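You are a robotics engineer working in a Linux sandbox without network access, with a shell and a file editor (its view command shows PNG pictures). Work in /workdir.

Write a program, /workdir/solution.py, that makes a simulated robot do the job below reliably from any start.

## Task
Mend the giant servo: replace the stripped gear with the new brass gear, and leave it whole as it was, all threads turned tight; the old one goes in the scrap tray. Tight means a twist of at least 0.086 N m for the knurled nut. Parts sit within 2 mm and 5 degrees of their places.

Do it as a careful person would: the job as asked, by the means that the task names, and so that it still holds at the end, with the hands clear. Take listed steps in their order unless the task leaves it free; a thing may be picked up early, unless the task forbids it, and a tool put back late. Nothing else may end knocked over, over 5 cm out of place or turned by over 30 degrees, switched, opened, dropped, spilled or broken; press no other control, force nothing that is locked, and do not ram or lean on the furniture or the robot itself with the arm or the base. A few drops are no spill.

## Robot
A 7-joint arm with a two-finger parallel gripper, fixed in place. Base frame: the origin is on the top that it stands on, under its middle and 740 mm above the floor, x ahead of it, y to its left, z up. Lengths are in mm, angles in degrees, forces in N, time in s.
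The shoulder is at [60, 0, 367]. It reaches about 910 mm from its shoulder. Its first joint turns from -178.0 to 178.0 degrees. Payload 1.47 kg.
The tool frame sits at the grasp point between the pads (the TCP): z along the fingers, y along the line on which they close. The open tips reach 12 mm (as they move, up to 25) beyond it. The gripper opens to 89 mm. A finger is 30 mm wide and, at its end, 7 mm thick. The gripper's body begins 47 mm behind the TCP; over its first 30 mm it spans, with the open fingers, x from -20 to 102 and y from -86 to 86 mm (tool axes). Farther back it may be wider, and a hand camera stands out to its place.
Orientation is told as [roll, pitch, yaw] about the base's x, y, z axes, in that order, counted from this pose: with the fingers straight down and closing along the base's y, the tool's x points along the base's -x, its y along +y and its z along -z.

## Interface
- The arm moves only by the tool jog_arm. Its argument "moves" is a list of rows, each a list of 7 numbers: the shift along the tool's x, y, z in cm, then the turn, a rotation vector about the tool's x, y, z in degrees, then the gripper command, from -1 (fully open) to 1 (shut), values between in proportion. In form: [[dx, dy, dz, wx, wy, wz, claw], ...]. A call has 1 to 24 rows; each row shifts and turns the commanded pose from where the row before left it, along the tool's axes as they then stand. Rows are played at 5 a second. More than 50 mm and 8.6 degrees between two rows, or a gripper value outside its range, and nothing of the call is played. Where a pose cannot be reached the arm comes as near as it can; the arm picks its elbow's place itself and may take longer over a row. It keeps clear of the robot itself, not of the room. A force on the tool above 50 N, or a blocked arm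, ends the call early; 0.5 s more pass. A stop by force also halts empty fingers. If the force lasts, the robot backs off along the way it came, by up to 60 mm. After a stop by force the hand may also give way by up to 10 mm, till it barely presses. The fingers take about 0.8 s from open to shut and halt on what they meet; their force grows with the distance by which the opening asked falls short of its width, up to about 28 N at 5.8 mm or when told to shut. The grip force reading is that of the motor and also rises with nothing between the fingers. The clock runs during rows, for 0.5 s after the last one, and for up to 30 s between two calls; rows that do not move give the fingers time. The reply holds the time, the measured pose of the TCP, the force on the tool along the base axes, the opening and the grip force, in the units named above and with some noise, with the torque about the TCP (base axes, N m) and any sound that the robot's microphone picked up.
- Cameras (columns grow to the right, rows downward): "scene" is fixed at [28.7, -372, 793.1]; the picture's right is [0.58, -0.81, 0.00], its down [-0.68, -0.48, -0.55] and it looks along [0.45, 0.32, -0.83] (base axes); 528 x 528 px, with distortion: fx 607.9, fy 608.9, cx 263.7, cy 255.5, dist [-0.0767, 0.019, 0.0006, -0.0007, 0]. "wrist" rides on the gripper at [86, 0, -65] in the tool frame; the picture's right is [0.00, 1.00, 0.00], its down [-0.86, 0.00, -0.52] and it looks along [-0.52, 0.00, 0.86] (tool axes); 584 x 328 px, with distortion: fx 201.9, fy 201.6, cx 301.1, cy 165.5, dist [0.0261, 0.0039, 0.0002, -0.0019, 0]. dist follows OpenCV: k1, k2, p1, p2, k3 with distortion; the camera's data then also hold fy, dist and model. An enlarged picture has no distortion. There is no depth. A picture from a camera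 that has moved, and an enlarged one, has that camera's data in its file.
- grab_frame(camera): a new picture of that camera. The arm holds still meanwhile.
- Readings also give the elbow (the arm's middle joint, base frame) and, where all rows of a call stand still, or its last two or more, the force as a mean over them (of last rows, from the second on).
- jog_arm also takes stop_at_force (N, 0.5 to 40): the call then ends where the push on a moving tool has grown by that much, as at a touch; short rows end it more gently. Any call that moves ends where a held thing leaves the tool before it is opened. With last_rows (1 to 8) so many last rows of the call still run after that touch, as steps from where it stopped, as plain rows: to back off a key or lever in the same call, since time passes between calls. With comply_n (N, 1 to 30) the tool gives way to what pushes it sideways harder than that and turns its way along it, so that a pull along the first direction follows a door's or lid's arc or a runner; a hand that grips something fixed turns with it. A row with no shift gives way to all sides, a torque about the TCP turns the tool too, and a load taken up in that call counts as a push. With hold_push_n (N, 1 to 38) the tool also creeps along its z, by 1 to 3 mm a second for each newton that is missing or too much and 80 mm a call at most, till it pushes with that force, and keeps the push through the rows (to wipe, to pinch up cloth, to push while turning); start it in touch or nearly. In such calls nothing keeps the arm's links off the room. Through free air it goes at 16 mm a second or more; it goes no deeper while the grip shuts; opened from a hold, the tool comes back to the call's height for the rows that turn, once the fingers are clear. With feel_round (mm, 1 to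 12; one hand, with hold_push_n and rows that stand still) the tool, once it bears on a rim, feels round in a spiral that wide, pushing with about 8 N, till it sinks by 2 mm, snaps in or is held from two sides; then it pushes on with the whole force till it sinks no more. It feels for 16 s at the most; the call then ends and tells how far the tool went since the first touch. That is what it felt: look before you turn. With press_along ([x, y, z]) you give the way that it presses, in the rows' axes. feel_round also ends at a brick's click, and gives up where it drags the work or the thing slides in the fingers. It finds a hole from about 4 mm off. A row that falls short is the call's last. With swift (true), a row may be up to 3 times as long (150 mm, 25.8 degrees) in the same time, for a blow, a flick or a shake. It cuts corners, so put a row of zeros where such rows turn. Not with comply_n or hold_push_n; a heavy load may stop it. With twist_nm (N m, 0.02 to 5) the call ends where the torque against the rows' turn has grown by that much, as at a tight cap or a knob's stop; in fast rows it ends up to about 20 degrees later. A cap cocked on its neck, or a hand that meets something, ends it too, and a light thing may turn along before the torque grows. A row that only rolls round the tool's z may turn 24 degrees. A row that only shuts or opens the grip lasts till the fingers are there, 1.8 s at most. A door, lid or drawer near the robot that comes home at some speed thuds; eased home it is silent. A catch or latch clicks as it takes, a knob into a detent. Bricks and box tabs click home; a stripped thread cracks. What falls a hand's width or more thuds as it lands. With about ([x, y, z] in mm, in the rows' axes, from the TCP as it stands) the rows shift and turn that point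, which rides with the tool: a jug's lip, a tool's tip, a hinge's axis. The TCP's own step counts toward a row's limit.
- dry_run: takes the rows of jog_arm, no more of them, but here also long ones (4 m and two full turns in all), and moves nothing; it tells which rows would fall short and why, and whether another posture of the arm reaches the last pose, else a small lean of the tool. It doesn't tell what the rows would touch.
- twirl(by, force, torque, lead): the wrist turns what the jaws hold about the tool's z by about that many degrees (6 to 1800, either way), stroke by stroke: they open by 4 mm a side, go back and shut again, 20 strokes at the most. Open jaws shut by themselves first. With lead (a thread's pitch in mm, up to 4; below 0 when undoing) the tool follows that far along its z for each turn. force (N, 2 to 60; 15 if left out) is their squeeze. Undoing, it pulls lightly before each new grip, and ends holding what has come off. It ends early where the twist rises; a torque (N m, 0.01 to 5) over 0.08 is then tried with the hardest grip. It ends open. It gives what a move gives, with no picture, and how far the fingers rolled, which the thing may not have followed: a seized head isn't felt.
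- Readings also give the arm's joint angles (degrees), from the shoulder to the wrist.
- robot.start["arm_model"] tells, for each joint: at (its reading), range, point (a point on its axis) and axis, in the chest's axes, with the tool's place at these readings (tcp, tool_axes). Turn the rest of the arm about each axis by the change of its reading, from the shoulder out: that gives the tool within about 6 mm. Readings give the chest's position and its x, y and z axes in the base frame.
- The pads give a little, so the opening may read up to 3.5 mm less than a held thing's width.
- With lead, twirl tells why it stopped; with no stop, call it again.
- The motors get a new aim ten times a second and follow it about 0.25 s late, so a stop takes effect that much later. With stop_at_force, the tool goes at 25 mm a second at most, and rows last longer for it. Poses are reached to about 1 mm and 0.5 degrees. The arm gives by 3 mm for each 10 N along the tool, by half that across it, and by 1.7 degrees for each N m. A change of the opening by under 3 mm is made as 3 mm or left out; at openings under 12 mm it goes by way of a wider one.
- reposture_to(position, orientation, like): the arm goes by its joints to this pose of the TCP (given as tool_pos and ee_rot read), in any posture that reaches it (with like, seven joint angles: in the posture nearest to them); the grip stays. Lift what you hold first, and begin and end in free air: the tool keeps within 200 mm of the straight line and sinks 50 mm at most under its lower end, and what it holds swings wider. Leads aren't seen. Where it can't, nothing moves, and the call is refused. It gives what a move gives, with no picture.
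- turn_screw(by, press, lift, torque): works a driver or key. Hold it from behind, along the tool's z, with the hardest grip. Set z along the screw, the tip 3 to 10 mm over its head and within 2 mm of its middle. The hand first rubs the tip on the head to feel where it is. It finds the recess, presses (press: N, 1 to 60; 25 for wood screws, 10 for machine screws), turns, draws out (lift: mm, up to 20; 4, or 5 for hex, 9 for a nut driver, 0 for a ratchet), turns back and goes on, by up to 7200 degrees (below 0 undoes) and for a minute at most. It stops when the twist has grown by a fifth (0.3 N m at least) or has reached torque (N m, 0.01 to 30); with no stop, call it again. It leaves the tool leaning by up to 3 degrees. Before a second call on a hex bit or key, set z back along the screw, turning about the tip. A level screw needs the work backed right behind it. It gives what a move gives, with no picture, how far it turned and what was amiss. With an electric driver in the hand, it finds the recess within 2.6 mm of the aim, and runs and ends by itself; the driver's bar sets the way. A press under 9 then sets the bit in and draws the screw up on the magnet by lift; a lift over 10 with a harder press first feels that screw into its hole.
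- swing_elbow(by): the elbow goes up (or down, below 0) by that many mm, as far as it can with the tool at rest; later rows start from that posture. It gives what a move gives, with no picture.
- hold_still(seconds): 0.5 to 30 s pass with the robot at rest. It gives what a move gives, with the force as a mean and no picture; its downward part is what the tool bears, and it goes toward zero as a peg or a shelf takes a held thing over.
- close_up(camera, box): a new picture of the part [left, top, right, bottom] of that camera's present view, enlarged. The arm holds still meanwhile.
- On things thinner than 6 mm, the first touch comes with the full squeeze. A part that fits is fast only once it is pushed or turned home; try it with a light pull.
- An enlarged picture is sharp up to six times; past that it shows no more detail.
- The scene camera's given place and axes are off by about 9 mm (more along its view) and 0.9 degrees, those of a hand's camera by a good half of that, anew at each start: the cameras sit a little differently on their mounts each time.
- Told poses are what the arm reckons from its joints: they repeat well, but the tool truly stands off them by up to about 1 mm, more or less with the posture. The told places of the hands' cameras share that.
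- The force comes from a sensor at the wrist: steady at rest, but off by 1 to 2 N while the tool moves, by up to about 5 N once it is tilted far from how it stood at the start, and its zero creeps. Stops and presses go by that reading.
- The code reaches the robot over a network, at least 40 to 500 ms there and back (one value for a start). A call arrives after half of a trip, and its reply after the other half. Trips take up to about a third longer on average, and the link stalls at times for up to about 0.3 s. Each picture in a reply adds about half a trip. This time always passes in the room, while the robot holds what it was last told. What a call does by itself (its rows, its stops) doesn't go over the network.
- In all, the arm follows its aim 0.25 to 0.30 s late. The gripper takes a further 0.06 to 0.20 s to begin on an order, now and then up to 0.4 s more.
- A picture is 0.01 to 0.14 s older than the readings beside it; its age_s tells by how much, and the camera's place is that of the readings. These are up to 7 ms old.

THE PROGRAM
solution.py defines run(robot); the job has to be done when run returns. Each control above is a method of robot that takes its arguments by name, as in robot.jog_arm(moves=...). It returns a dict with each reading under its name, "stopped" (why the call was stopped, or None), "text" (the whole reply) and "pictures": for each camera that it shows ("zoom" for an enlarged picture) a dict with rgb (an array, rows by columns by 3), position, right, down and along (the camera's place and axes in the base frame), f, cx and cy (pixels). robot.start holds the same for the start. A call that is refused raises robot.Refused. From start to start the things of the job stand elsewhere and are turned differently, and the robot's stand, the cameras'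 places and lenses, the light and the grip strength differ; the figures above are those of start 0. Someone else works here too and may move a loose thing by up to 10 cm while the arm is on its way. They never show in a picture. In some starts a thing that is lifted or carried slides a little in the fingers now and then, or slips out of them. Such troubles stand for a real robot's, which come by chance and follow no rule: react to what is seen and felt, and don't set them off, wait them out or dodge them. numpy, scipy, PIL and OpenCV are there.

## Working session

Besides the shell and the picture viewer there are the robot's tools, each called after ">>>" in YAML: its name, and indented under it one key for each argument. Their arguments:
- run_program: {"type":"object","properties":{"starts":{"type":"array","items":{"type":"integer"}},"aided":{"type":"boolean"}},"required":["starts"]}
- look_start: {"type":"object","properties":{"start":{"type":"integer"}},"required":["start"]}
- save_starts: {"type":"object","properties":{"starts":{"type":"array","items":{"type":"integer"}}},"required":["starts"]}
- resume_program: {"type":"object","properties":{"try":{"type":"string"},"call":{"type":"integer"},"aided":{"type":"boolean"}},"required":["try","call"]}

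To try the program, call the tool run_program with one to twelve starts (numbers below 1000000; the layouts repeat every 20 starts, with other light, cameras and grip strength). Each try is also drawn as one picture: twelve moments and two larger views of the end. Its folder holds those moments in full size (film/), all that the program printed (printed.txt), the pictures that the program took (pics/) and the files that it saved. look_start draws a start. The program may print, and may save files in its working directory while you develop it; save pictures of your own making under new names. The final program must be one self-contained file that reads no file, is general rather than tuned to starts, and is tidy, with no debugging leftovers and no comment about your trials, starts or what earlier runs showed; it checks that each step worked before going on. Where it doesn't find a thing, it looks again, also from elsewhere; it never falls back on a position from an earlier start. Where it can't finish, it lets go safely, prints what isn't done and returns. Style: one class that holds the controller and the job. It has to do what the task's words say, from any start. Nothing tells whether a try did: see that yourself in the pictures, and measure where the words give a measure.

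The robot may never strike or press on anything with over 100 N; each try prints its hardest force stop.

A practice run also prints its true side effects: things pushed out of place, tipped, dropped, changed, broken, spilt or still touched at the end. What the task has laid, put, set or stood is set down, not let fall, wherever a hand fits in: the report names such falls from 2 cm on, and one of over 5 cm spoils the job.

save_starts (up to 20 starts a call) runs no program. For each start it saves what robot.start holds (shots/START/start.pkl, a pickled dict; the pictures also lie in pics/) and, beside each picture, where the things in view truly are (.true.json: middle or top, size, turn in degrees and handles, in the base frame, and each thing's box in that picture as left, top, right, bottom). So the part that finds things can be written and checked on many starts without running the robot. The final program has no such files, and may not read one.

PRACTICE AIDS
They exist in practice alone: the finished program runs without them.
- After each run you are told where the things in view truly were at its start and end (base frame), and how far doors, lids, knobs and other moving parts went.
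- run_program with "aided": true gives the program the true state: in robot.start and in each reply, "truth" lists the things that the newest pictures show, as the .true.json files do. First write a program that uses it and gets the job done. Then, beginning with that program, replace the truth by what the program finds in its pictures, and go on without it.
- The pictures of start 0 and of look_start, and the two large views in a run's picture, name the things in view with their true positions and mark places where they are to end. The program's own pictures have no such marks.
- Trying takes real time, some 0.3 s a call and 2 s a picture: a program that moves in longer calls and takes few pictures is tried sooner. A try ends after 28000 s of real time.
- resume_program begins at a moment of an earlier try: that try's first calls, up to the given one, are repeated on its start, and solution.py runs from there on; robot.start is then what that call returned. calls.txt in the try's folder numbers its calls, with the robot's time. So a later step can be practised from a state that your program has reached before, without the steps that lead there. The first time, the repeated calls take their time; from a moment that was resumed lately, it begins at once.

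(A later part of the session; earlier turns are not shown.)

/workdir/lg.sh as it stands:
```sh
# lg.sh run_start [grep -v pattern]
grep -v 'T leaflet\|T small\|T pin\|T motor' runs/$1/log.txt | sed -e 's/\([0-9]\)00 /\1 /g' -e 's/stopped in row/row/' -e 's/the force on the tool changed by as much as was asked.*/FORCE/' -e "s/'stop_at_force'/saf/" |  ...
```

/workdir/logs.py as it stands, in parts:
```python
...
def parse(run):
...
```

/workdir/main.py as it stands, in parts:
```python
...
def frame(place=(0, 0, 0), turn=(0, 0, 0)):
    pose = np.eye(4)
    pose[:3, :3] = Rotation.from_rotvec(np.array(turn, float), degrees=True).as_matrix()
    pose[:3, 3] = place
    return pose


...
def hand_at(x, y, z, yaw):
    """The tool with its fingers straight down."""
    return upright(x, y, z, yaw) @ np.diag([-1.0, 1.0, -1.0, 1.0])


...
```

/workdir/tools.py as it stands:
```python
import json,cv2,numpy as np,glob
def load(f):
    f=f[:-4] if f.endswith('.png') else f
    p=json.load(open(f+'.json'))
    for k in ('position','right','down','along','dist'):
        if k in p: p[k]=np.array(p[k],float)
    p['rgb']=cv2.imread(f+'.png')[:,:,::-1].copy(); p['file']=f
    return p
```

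>>> run_program:
  starts: [0]
  aided: true

```text
start 0: the program ran to its end; ended at 46 s after 54 calls; force stops 0; side effects: none; picture: runs/021_start0/film.png
truly, at the start (base frame, mm): brass gear middle [246.0, -122.0, 16.0], turned 138.0 degrees; round servo horn middle [414.0, -52.0, 78.0], turned 0.0 degrees; gear cover middle [430.0, -52.0, 60.0], turned 0.0 degrees; knurled nut middle [414.0, -52.0, 87.0], turned 0.0 degrees; scrap tray top [325.0, 40.0, 4.0], turned 178.0 degrees; pin board middle [241.0, -141.0, 9.0], turned -29.0 degrees; scrap tray middle [325.0, 40.0, 13.0], turned 178.0 degrees
truly, at the end (base frame, mm): brass gear middle [246.0, -122.0, 16.0], turned 138.0 degrees; round servo horn middle [414.0, -52.0, 78.0], turned 0.0 degrees; gear cover middle [430.0, -52.0, 60.0], turned 0.0 degrees; knurled nut middle [414.0, -52.0, 87.0], turned 0.0 degrees; scrap tray top [325.0, 40.0, 4.0], turned 178.0 degrees; scrap tray middle [325.0, 40.0, 13.0], turned 178.0 degrees; leaflet middle [427.0, 229.0, 133.0], turned 6.0 degrees; pin board middle [241.0, -141.0, 9.0], turned -29.0 degrees; small battery light middle [730.0, -32.0, 50.0], turned 98.0 degrees
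 85.98   0.63 -66.05] [0.17 0.1  0.04] [ 5.150e+02 -2.000e-01  3.657e+02]
  hold [428.8, 0.4, 299.8] [-0.1, -0.1, -179.9] [ 86.08   0.64 -66.05] [0.17 0.1  0.04] [ 5.150e+02 -2.000e-01  3.657e+02]
jog   [400.8, 50.0, 300.1] [0.0, -0.3, 89.9]
  zoom [ 8.726e+01  5.000e-02 -6.596e+01] [ 0.15  0.02 -0.06] [400.6 -37.6 365.6]
  grab [400.8, 50.0, 300.1] [0.0, -0.3, 89.9] [ 87.26  -0.15 -65.86] [ 0.14  0.06 -0.1 ] [400.8 -37.6 365.5] False
  hold [400.8, 49.9, 300.0] [0.0, -0.3, 90.0] [ 87.16   0.   -65.96] [ 0.15  0.03 -0.04] [400.8 -37.6 365.5]
  hold [400.8, 49.9, 300.0] [0.0, -0.3, 90.0] [ 87.16   0.   -65.96] [ 0.15  0.03 -0.04] [400.8 -37.6 365.5]
  hold [400.8, 49.9, 300.0] [0.0, -0.3, 90.0] [ 87.16   0.   -65.96] [ 0.15  0.03 -0.04] [400.8 -37.6 365.5]
jog   [410.1, 50.0, 300.1] [0.2, 0.4, 90.1]
  zoom [ 87.16   0.48 -65.49] [ 0.15 -0.09  0.  ] [410.  -36.7 366.2]
  grab [410.1, 50.0, 300.1] [0.2, 0.4, 90.1] [ 87.16   0.58 -65.49] [ 0.15 -0.1  -0.  ] [409.9 -36.7 366.2] False
  hold [409.9, 50.1, 300.0] [0.1, 0.4, 90.0] [ 87.26   0.11 -65.59] [ 0.15  0.03 -0.03] [409.9 -36.7 366.2]
  hold [409.9, 50.1, 300.0] [0.1, 0.4, 90.0] [ 87.26   0.11 -65.59] [ 0.15  0.03 -0.03] [409.9 -36.7 366.2]
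  hold [409.9, 50.1, 300.0] [0.1, 0.4, 90.0] [ 87.26   0.11 -65.59] [ 0.15  0.03 -0.03] [409.9 -36.7 366.2]
jog   [409.9, 50.1, 296.4] [0.1, -0.3, 90.0]
  zoom [ 86.95   0.42 -66.16] [ 0.14 -0.07 -0.08] [409.6 -37.2 362.1]
  grab [409.9, 50.1, 296.4] [0.1, -0.3, 90.0] [ 87.05   0.42 -66.26] [ 0.15 -0.08 -0.09] [409.6 -37.3 362.2] False
  hold [409.9, 50.0, 296.6] [0.0, -0.3, 90.0] [ 86.96   0.3  -65.96] [ 0.16  0.01 -0.04] [409.6 -37.3 362.1]
  hold [409.9, 50.0, 296.6] [0.0, -0.3, 90.0] [ 86.96   0.3  -65.96] [ 0.16  0.01 -0.04] [409.6 -37.3 362.1]
  hold [409.9, 50.0, 296.6] [0.0, -0.3, 90.0] [ 86.96   0.3  -65.96] [ 0.16  0.01 -0.04] [409.6 -37.3 362.1]
jog   [450.6, -50.1, 320.7] [0.2, 0.0, -159.8]
  zoom [ 85.77   1.1  -65.7 ] [ 0.15 -0.08  0.06] [531.4 -21.3 386.4]
  grab [450.6, -50.1, 320.7] [0.2, 0.0, -159.8] [ 85.75   0.88 -65.8 ] [ 0.16 -0.07  0.08] [531.3 -21.1 386.5] False
  hold [450.4, -50.1, 320.6] [0.1, 0.0, -159.9] [ 85.94   0.68 -66.  ] [0.17 0.06 0.06] [531.3 -21.1 386.6]
  hold [450.4, -50.1, 320.6] [0.1, 0.0, -159.9] [ 85.94   0.68 -66.  ] [0.17 0.06 0.06] [531.3 -21.1 386.6]
  hold [450.4, -50.1, 320.6] [0.1, 0.0, -159.9] [ 85.94   0.68 -66.  ] [0.17 0.06 0.06] [531.3 -21.1 386.6]
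dict_keys(['stopped', 'text', 'taken', 'truth', 'pictures']) taken
```

```bash
cd /workdir && cat runs/021_start0/printed.txt | head -20; python3 -c "
import json;print(json.load(open('start0/pics/000_wrist.json')))"
```

```text
start [ 86.6  -0.6 -66.1] [399.8, -252.1, 338.6] [0.0, 0.0, 0.0]
jog   [430.2, 0.3, 330.0] [0.1, 0.1, -180.0]
  zoom [ 86.41   1.51 -65.65] [0.27 0.01 0.14] [516.5  -1.1 395.8]
  grab [430.2, 0.3, 330.0] [0.1, 0.1, -180.0] [ 86.41   1.71 -65.65] [ 0.27 -0.05  0.18] [516.5  -1.3 395.8] False
  hold [430.2, 0.0, 330.0] [0.1, 0.2, 179.8] [ 86.43   1.11 -65.5 ] [0.17 0.05 0.03] [516.4  -1.3 395.8]
  hold [430.2, 0.0, 330.0] [0.1, 0.2, 179.8] [ 86.43   1.11 -65.5 ] [0.17 0.05 0.03] [516.4  -1.3 395.8]
  hold [430.2, 0.0, 330.0] [0.1, 0.2, 179.8] [ 86.43   1.11 -65.4 ] [0.17 0.05 0.03] [516.4  -1.3 395.7]
jog   [428.6, 0.5, 299.3] [-0.1, -0.2, -179.8]
  zoom [ 86.07   0.89 -66.3 ] [0.23 0.06 0.12] [ 5.149e+02 -2.000e-01  3.653e+02]
  grab [428.6, 0.5, 299.3] [-0.1, -0.2, -179.8] [ 86.07   0.88 -66.6 ] [0.27 0.05 0.13] [ 5.149e+02 -2.000e-01  3.656e+02] False
  hold [428.9, 0.4, 299.8] [-0.1, -0.1, -179.9] [ 85.98   0.63 -66.05] [0.17 0.1  0.04] [ 5.150e+02 -2.000e-01  3.657e+02]
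  hold [428.9, 0.4, 299.8] [-0.1, -0.1, -179.9] [ 85.98   0.63 -66.05] [0.17 0.1  0.04] [ 5.150e+02 -2.000e-01  3.657e+02]
  hold [428.8, 0.4, 299.8] [-0.1, -0.1, -179.9] [ 86.08   0.64 -66.05] [0.17 0.1  0.04] [ 5.150e+02 -2.000e-01  3.657e+02]
jog   [400.8, 50.0, 300.1] [0.0, -0.3, 89.9]
  zoom [ 8.726e+01  5.000e-02 -6.596e+01] [ 0.15  0.02 -0.06] [400.6 -37.6 365.6]
  grab [400.8, 50.0, 300.1] [0.0, -0.3, 89.9] [ 87.26  -0.15 -65.86] [ 0.14  0.06 -0.1 ] [400.8 -37.6 365.5] False
  hold [400.8, 49.9, 300.0] [0.0, -0.3, 90.0] [ 87.16   0.   -65.96] [ 0.15  0.03 -0.04] [400.8 -37.6 365.5]
  hold [400.8, 49.9, 300.0] [0.0, -0.3, 90.0] [ 87.16   0.   -65.96] [ 0.15  0.03 -0.04] [400.8 -37.6 365.5]
  hold [400.8, 49.9, 300.0] [0.0, -0.3, 90.0] [ 87.16   0.   -65.96] [ 0.15  0.03 -0.04] [400.8 -37.6 365.5]
jog   [410.1, 50.0, 300.1] [0.2, 0.4, 90.1]
{'position': [313.2, -252.7, 404.7], 'right': [-0.0011, 1.0, -0.0007], 'down': [0.8549, 0.0013, 0.5189], 'along': [0.5189, 0.0, -0.8549], 'f': 201.9, 'cx': 301.1, 'cy': 165.5, 'fy': 201.6, 'dist': [0.0261, 0.0039, 0.0002, -0.0019, 0], 'model': 'radial', 'age_s': 0.082}
```

```bash
cd /workdir && cat > t14.py <<'EOF'
from logs import *
from main import *
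import json
np.set_printoptions(precision=2,suppress=True,linewidth=200)
for s in (0,3,7,10,11,13,14,17,18):
    L=[o for o in parse(f'020_start{s}') if o['file'] and o['tool']]
    A=[];B=[];rot=[];P=[]
    for o in L:
        p=json.load(open(o['file'][:-4]+'.json'))
        t=o['tool']; turn=Rotation.from_euler('xyz',t[3:],degrees=True).as_rotvec(degrees=True)
        T=frame(t[:3],turn)@hand_at(0,0,0,0)
        R=np.stack([p['right'],p['down'],p['along']],1)
        A.append(np.hstack([T[:3,:3],np.eye(3)[:,:2]])); B.append(np.array(p['position'])-T[:3,3]); P.append(t)
        rot.append(Rotation.from_matrix(T[:3,:3].T@R))
    x=np.linalg.lstsq(np.vstack(A),np.hstack(B),rcond=None)[0]
    res=np.array(B)-np.array(A)@x
    rot=Rotation.concatenate(rot); d=(rot*rot.mean().inv()).as_rotvec(degrees=True)
    print(s,len(L),x,'res',res.std(0),abs(res).max(0),'rot',d.std(0),rot.mean().as_rotvec(degrees=True))
    if s==11:
        for t,r,q in zip(P,res,d): print('   ',t,r,q)
EOF
python3 t14.py
```

```text
0 49 [ 86.39  -0.08 -65.83  -0.32  -0.9 ] res [0.32 0.25 0.28] [1.06 0.82 0.77] rot [0.06 0.1  0.06] [-24.42 -24.35  87.51]
3 45 [ 86.36   0.04 -65.89   0.84   0.14] res [0.24 0.24 0.26] [0.72 0.63 0.57] rot [0.04 0.06 0.06] [-24.41 -24.35  87.56]
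7 44 [ 86.34   0.01 -65.64   0.38   0.57] res [0.32 0.29 0.31] [0.78 0.78 0.81] rot [0.05 0.07 0.07] [-24.34 -24.36  87.58]
10 57 [ 86.29   0.04 -65.62  -0.32  -0.51] res [0.18 0.22 0.18] [0.48 0.65 0.42] rot [0.04 0.06 0.05] [-24.39 -24.38  87.64]
11 55 [ 86.37  -0.04 -65.75  -0.76   0.  ] res [0.25 0.23 0.21] [0.63 0.59 0.6 ] rot [0.06 0.08 0.04] [-24.39 -24.51  87.54]
    [414.2, -49.9, 300.4, 0.0, 0.1, 23.3] [-0.14 -0.15  0.1 ] [-0.15  0.1  -0.  ]
    [414.2, -49.9, 300.4, 0.0, 0.1, 23.3] [0.06 0.45 0.1 ] [-0.09  0.19  0.1 ]
    [416.9, -52.3, 174.7, -0.1, 0.0, 179.6] [-0.22  0.27 -0.05] [-0.04 -0.05 -0.05]
    [414.0, -50.7, 118.5, -0.1, 0.1, 179.6] [-0.3  -0.43 -0.4 ] [-0.03 -0.11 -0.01]
    [413.7, -51.1, 118.2, 0.0, 0.1, 79.5] [0.14 0.12 0.1 ] [-0.15 -0.06 -0.05]
    [414.0, -50.9, 117.8, 0.0, -0.1, -80.1] [-0.14 -0.1  -0.3 ] [-0.02  0.19  0.09]
    [414.3, -51.3, 118.1, 0.0, -0.1, 179.5] [-0.33 -0.29 -0.1 ] [ 0.06 -0.04 -0.03]
    [412.3, -51.5, 174.8, -0.1, 0.0, 179.6] [ 0.18  0.57 -0.15] [ 0.06 -0.03 -0.08]
    [413.6, -52.0, 128.2, -0.1, 0.1, -179.0] [-0.19 -0.23 -0.2 ] [ 0.02 -0.02  0.02]
    [412.9, -52.2, 140.1, 0.0, 0.1, -71.3] [0.05 0.   0.2 ] [0.04 0.21 0.02]
    [414.5, -52.1, 127.9, 0.3, -0.4, -178.7] [-0.35  0.14 -0.25] [-0.02 -0.08  0.03]
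    [413.4, -52.5, 140.5, -0.1, 0.0, -178.7] [-0.3  -0.09  0.05] [ 0.   -0.01  0.04]
    [430.1, -51.9, 127.6, -0.1, 0.1, -178.8] [-0.29 -0.04 -0.2 ] [-0.   -0.03 -0.01]
    [428.3, -51.7, 139.5, 0.1, -0.3, -178.9] [0.06 0.08 0.  ] [ 0.03 -0.06 -0.02]
    [412.7, -51.7, 128.0, 0.1, -0.1, -178.8] [-0.21 -0.07  0.2 ] [-0.01  0.01  0.02]
    [413.2, -52.8, 140.4, 0.1, 0.0, -178.8] [ 0.3  -0.07  0.05] [ 0.05 -0.07  0.06]
    [430.1, -51.4, 127.3, 0.3, -0.2, -178.7] [-0.02 -0.15 -0.05] [-0.   -0.03  0.02]
    [430.1, -51.3, 140.1, -0.2, 0.1, -178.7] [0.11 0.03 0.1 ] [-0.02 -0.05  0.05]
    [427.6, 148.0, 141.3, -0.2, -0.1, 106.1] [ 0.15 -0.05 -0.1 ] [-0.13 -0.06 -0.02]
    [454.2, -120.9, 139.3, -0.3, 0.1, -118.5] [ 0.23 -0.17  0.1 ] [0.07 0.08 0.12]
    [453.8, -125.4, 53.6, 0.0, 0.2, 140.2] [ 0.15 -0.09 -0.05] [-0.12 -0.03 -0.02]
    [455.9, -126.1, 139.6, -0.2, -0.2, -84.9] [ 0.16 -0.08  0.25] [-0.03  0.21 -0.05]
    [487.8, -185.6, 139.2, 0.0, 0.3, -88.6] [-0.2   0.19 -0.3 ] [0.03 0.18 0.01]
    [488.5, -188.8, 53.6, -0.3, -0.2, -88.2] [-0.33 -0.07 -0.05] [-0.    0.18  0.02]
    [486.7, -189.6, 140.6, 0.0, 0.3, -88.2] [ 0.3   0.01 -0.  ] [-0.01  0.12  0.  ]
    [428.7, -52.5, 128.2, 0.2, 0.1, 178.3] [ 0.33 -0.11 -0.2 ] [ 0.06 -0.1  -0.03]
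    [430.6, -52.3, 127.1, 0.1, 0.1, 178.3] [-0.37 -0.5   0.3 ] [ 0.03 -0.05  0.02]
    [560.0, 81.8, 140.7, 0.0, 0.1, 178.2] [ 0.04  0.17 -0.1 ] [-0.   -0.07 -0.04]
    [556.6, 83.9, 69.3, 0.1, -0.2, -171.9] [ 0.04 -0.06 -0.05] [ 0.03 -0.03 -0.05]
    [556.0, 83.0, 138.7, 0.1, -0.1, -171.9] [0.25 0.36 0.6 ] [0.02 0.05 0.01]
    [411.7, -51.9, 132.1, 0.0, -0.5, 176.2] [ 0.5  -0.08  0.3 ] [-0.05 -0.03  0.01]
    [413.2, -51.9, 127.9, 0.2, 0.0, 176.1] [ 0.56  0.1  -0.25] [ 0.   -0.08  0.  ]
    [297.0, 78.5, 139.5, 0.3, 0.1, 176.1] [ 0.07 -0.32 -0.1 ] [ 0.07 -0.13 -0.05]
    [294.0, 78.3, 65.8, -0.2, -0.2, -178.7] [ 0.07  0.32 -0.25] [ 0.03 -0.02 -0.01]
    [295.2, 77.9, 139.6, 0.0, -0.2, -178.6] [ 0.28  0.14 -0.05] [-0.04 -0.09  0.  ]
    [427.4, -50.9, 133.1, 0.1, -0.3, -178.6] [0.17 0.12 0.  ] [-0.06  0.05  0.01]
    [430.3, -51.4, 128.3, 0.1, -0.2, -177.0] [-0.02 -0.59 -0.05] [ 0.06 -0.04  0.02]
    [428.9, -52.1, 128.4, 0.1, -0.2, -178.5] [-0.31 -0.03 -0.25] [ 0.06 -0.09 -0.06]
    [428.5, -51.8, 140.3, -0.1, -0.3, -178.8] [ 0.15 -0.35 -0.1 ] [ 0.04 -0.03 -0.02]
    [428.1, -51.8, 133.0, 0.0, -0.1, -178.1] [-0.19  0.29 -0.1 ] [ 0.   -0.03 -0.  ]
    [427.9, -52.8, 127.7, -0.3, 0.0, -178.6] [ 0.2  -0.01  0.05] [ 0.05 -0.03 -0.02]
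    [428.6, -51.7, 127.9, 0.2, 0.0, -178.7] [0.11 0.27 0.25] [-0.02 -0.02 -0.01]
    [429.2, -51.6, 139.7, -0.1, 0.0, -178.7] [-0.2  -0.39  0.55] [0.04 0.05 0.  ]
    [428.2, -51.4, 133.5, -0.1, 2.1, -177.8] [-0.19 -0.05 -0.07] [ 0.04 -0.02 -0.04]
    [427.3, -52.3, 127.5, -0.7, 3.3, -179.9] [0.11 0.02 0.19] [ 0.05 -0.02  0.03]
    [538.3, -25.4, 139.8, 0.1, -0.1, -179.0] [-0.12  0.23 -0.4 ] [ 0.    0.03 -0.02]
    [535.7, -23.8, 46.0, -0.2, 0.1, -166.4] [-0.63  0.2  -0.  ] [-0.02 -0.03 -0.  ]
    [534.2, -25.2, 140.0, 0.2, 0.0, -165.7] [-0.08 -0.1   0.45] [0.05 0.08 0.05]
    [411.0, -52.2, 124.8, 0.5, -0.2, -178.1] [ 0.02  0.11 -0.15] [-0.02  0.   -0.03]
    [412.6, -52.9, 127.7, -0.1, -0.2, -167.1] [0.62 0.23 0.15] [ 0.05  0.01 -0.05]
    [523.0, 33.5, 139.8, -0.1, -0.4, -167.1] [-0.1   0.18  0.25] [ 0.06  0.07 -0.04]
    [520.4, 33.8, 49.4, 0.1, 0.2, -160.4] [-0.25  0.25 -0.25] [0.07 0.02 0.04]
    [520.9, 34.8, 139.4, 0.1, 0.2, -160.4] [ 0.05 -0.05  0.05] [ 0.07 -0.02  0.01]
    [411.4, -50.6, 125.5, -0.3, 0.0, -179.2] [ 0.08 -0.01  0.15] [-0.05 -0.03 -0.02]
    [413.8, -51.5, 128.2, -0.1, 0.1, 99.2] [-0.06 -0.14  0.1 ] [-0.19 -0.09  0.06]
13 59 [ 86.22   0.03 -65.41  -0.5    0.09] res [0.4  0.33 0.45] [1.31 1.15 1.36] rot [0.06 0.07 0.06] [-24.45 -24.4   87.53]
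14 44 [ 86.36   0.07 -66.02   0.42   0.97] res [0.35 0.38 0.38] [0.91 0.99 1.63] rot [0.05 0.06 0.06] [-24.44 -24.42  87.52]
17 44 [ 86.17   0.08 -65.59  -0.31  -0.44] res [0.25 0.25 0.23] [0.68 0.68 0.44] rot [0.04 0.05 0.06] [-24.41 -24.39  87.53]
18 54 [ 86.36   0.1  -65.63  -0.63  -0.28] res [0.25 0.24 0.29] [0.52 0.56 0.73] rot [0.06 0.08 0.04] [-24.47 -24.43  87.55]
```

```bash
cd /workdir && for s in 10 13; do echo "== $s"; bash lg.sh 020_start$s 210 | grep -n -B7 -A14 'SETBACK.*slipped'; done
```

```text
== 10
229-        T stripped gear [531.0, -52.0, 118.0] 0.0 0
230-    #140 close_up wrist real 284 
231-        T stripped gear [532.0, -52.0, 118.0] 0.0 0
232-in hand stripped gear was [0.96, 0.0, 30.2] now [0.92, -0.56, 30.2] yaw -0.470 0.809 full [0.31, -0.52, 30.59] [-0.17, -0.68, -0.15] 0.812
233-    #141 grab_frame wrist real 285 
234-    #142 203.9 jog 6  [506.1, 70.8, 140.2] [0.2, -0.1, 179.4] F [0.0, 0.1, 0.0] Tz 0.020 gap 0.0 20.5 J7 -22.5 {'heard': 'thud'} row 4: the held thing left the tool; the commanded pose is now the measured one 
235-        T stripped gear [521.0, 11.0, 8.0] -1.0 7
236:SETBACK the stripped gear slipped out of the fingers
237-=== pick stripped gear
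238-    #143 206.8 jog 11  [507.0, 71.7, 140.1] [0.0, 0.1, 89.5] F [0.2, -0.1, 0.0] Tz 0.010 gap 32.1 0.1 J7 58.4   
239-        T stripped gear [520.0, 10.0, 8.0] 0.0 0
240-    #144 close_up wrist real 290 
241-find stripped gear [493.73 58.00 0.00 | -38.3 t0.0] -0.000
242-    #145 208.9 jog 6  [506.7, 71.6, 299.8] [-0.1, 0.1, 89.6] F [0.3, 0.0, 0.0] Tz 0.010 gap 32.1 0.1 J7 67.0   
243-    #146 211.8 jog 11  [467.2, 72.1, 299.5] [-0.3, 0.1, 179.0] F [0.2, -0.3, 0.1] Tz 0.010 gap 32.1 0.0 J7 -10.1   
244-    #147 grab_frame wrist real 295 
245-spots [1.23, 384.21, 59.02] [0.81, 517.71, 12.52] [0.47, 487.71, 180.52] [0.43, 468.21, -15.98] [0.5, 468.21, -83.48] [0.75, 258.21, 170.02]
246-    #148 213.8 jog 6  [383.3, 57.9, 140.0] [0.3, -0.1, 134.0] F [0.2, -0.2, -0.2] Tz 0.010 gap 32.1 0.2 J7 20.1   
247-    #149 close_up wrist real 298 
248-find stripped gear [397.82 71.97 7.00 | -17.2 t0.0] 0.152
249-    #150 215.7 jog 4  [518.8, 12.7, 139.7] [0.0, 0.1, 134.2] F [0.3, -0.1, 0.2] Tz 0.020 gap 32.1 0.1 J7 13.3   
250-    #151 close_up wrist real 301 
--
265-        T stripped gear [518.0, 10.0, 118.0] -1.0 2
266-    #161 close_up wrist real 314 
267-in hand stripped gear was [-0.38, 0.0, 30.2] now [0.02, -0.72, 30.2] yaw -1.295 0.711 full [0.06, -0.31, 30.27] [-1.5, 0.48, -0.83] 0.727
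268-    #162 grab_frame wrist real 315 
269-        T stripped gear [519.0, 10.0, 118.0] -1.0 2
270-    #163 231.0 jog 24  [526.4, 34.8, 139.1] [0.3, 0.0, -128.6] F [-0.1, -0.2, 0.0] Tz 0.010 gap 0.0 22.7 J7 -73.2 {'heard': 'thud'} row 6: the held thing left the tool; the commanded pose is now the measured on
271-        T stripped gear [525.0, 27.0, 8.0] -55.0 0
272:SETBACK the stripped gear slipped out of the fingers
273-=== pick stripped gear
274-    #164 235.0 jog 17  [526.2, 35.1, 140.2] [0.0, 0.0, 96.6] F [0.0, -0.2, 0.1] Tz 0.010 gap 32.1 0.0 J7 48.0   
275-    #165 close_up wrist real 321 
276-find stripped gear [512.84 22.03 0.00 | -52.4 t0.0] -0.000
277-    #166 237.4 jog 6  [526.2, 34.6, 300.6] [-0.1, 0.0, 96.5] F [0.1, -0.2, -0.2] Tz 0.0 gap 32.1 0.1 J7 56.7   
278-    #167 240.0 jog 10  [485.9, 35.8, 299.1] [-0.1, 0.0, 179.4] F [0.2, -0.3, 0.3] Tz 0.020 gap 32.1 0.0 J7 -13.9   
279-    #168 grab_frame wrist real 326 
280-spots [0.9, 525.21, 26.02] [1.21, 381.21, 60.52] [0.39, 468.21, -15.98] [1.01, 276.21, -41.48] [0.43, 468.21, -83.48] [0.31, 588.21, -17.48]
281-    #169 243.1 jog 11  [524.9, 26.2, 140.1] [0.0, 0.0, 89.2] F [0.4, -0.4, 0.1] Tz 0.010 gap 32.1 0.0 J7 55.1   
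282-    #170 close_up wrist real 328 
283-find stripped gear [523.91 24.34 7.00 | -10.8 t0.0] 0.905
284-    #171 grab_frame wrist real 330 
285-plan [523.99 27.47 0.00 | -10.8 t0.0] board None tray [532.67 154.71 4.00 | 92.9 t0.0] yaw -98.533 cost 0.667
286-    #172 248.7 jog 21  [523.4, 27.2, 139.9] [0.0, -0.3, -98.6] F [0.3, -0.4, 0.1] Tz 0.020 gap 32.1 0.1 J7 -98.8   
== 13
207-    #123 196.8 jog 1  [47.3, -613.1, 139.6] [-0.1, 0.0, 90.5] F [-0.2, 0.3, 0.0] Tz 0.010 gap 24.8 28.0 J7 14.2   
208-        T output gear [47.0, -614.0, 121.0] -98.0 0
209-    #124 close_up wrist real 249 
210-in hand output gear was [0.22, 0.0, 34.0] now [1.73, -0.41, 34.0] yaw -0.220 0.718 full [1.25, -0.27, 34.37] [-0.25, -0.07, -0.18] 0.737
211-spot [106.58 -532.85 140.00 | -179.4 t0.0] 0.130
212-    #125 200.4 jog 11  [65.2, -534.1, 139.2] [0.2, 0.0, -179.2] F [-0.4, 0.3, -0.3] Tz 0.020 gap 0.0 21.8 J7 -63.1 {'heard': 'thud'} row 11: the held thing left the tool; the commanded pose is now the measured 
213-        T output gear [65.0, -547.0, 17.0] -3.0 0
214:SETBACK the output gear slipped out of the fingers
215-=== pick output gear
216-    #126 201.8 jog 1  [67.0, -534.1, 140.1] [0.2, 0.1, -179.2] F [-0.2, 0.1, 0.0] Tz 0.020 gap 36.0 0.0 J7 -63.0   
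217-        T output gear [65.0, -547.0, 16.0] -3.0 0
218-    #127 close_up wrist real 257 
219-find output gear [53.50 -547.21 0.00 | -9.1 t0.0] -0.000
220-    #128 204.2 jog 6  [67.2, -533.9, 299.4] [0.3, 0.1, -179.3] F [-0.2, 0.2, 0.0] Tz 0.020 gap 36.0 0.0 J7 -72.9   
221-    #129 207.1 jog 11  [67.0, -494.4, 301.2] [0.1, 0.0, 90.6] F [0.0, -0.2, 0.0] Tz 0.020 gap 36.0 0.0 J7 6.7   
222-    #130 grab_frame wrist real 261 
223-spots [1.12, 65.48, -546.02] [0.52, 21.98, -573.02] [0.36, 20.48, -616.52] [0.32, 77.48, -613.52] [0.74, 137.48, -267.02] [0.51, 305.48, -483.02]
224-    #131 209.3 jog 6  [65.0, -545.2, 139.2] [-0.3, -0.2, 135.6] F [-0.3, 0.0, 0.2] Tz 0.010 gap 36.0 0.1 J7 -20.9   
225-    #132 close_up wrist real 264 
226-find output gear [63.92 -546.26 0.00 | 1.2 t0.0] 0.955
227-    #133 grab_frame wrist real 265 
228-plan [63.92 -546.26 0.00 | 1.2 t0.0] board [57.23 -420.02 8.00 | 90.0 t0.0] tray None yaw -90.719 cost 0.169
```

```bash
cd /workdir && for s in 0 1 2 3 4 5; do echo "== $s"; bash lg.sh 019_start$s 230 | grep -n -B4 -A4 'left the tool' ; done; grep -c . runs/019_start*/log.txt
```

```text
== 0
== 1
== 2
170-    #99 close_up wrist real 217 
171-        T stripped gear [412.0, 409.0, 57.0] 45.0 0
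172-in hand gear cover was [-16.97, 0.0, 35.1] now [-15.83, -0.11, 35.1] yaw -0.088 0.586 full [-18.14, 0.01, 37.4] [-0.27, 0.67, 0.07] 0.814
173-spot [392.65 239.08 140.00 | -45.4 t0.0] 0.052
174:    #1 156.9 jog 11  [421.3, 211.6, 140.9] [0.3, 0.0, -45.2] F [-0.5, 0.8, -0.1] Tz 0.0 gap 0.0 22.8 J7 -103.2  row 11: the held thing left the tool; the commanded pose is now the measured one 
175-        T gear cover [271.0, 145.0, 21.0] 134.0 159
176-LOST gear cover
177-=== pick gear cover
178-    #101 159.7 jog 11  [410.8, 409.5, 140.1] [-0.1, -0.4, -135.5] F [-0.4, 0.4, 0.2] Tz 0.010 gap 45.6 0.1 J7 3.4   
== 3
== 4
303-    #176 239.9 jog 1  [432.1, 200.6, 34.7] [0.1, -0.2, 113.2] F [0.14, 0.41, 0.1] Tz 0.0 gap 20.9 27.8 J7 74.7   
304-        T stripped gear [432.0, 202.0, 12.0] -73.0 1
305-    #177 241.2 jog 3  [431.6, 200.5, 47.1] [0.1, -0.2, 113.1] F [-0.2, 0.5, -0.2] Tz -0.010 gap 20.9 28.3 J7 75.9   
306-        T stripped gear [431.0, 202.0, 25.0] -73.0 1
307:    #178 242.2 jog 4  [430.4, 200.5, 104.4] [0.1, -0.1, 113.2] F [-0.1, 0.4, -0.5] Tz -0.010 gap 0.0 21.0 J7 82.3  row 3: the held thing left the tool; the commanded pose is now the measured one 
308-        T stripped gear [470.0, 216.0, 12.0] -51.0 180
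309-LOST stripped gear
310-=== pick stripped gear
311-    #179 243.2 jog 2  [431.1, 200.3, 140.2] [0.0, -0.1, 113.2] F [0.0, 0.4, -0.1] Tz -0.020 gap 31.9 0.1 J7 86.8   
== 5
runs/019_start0/log.txt:38
runs/019_start1/log.txt:466
runs/019_start2/log.txt:475
runs/019_start3/log.txt:38
runs/019_start4/log.txt:363
runs/019_start5/log.txt:660
```

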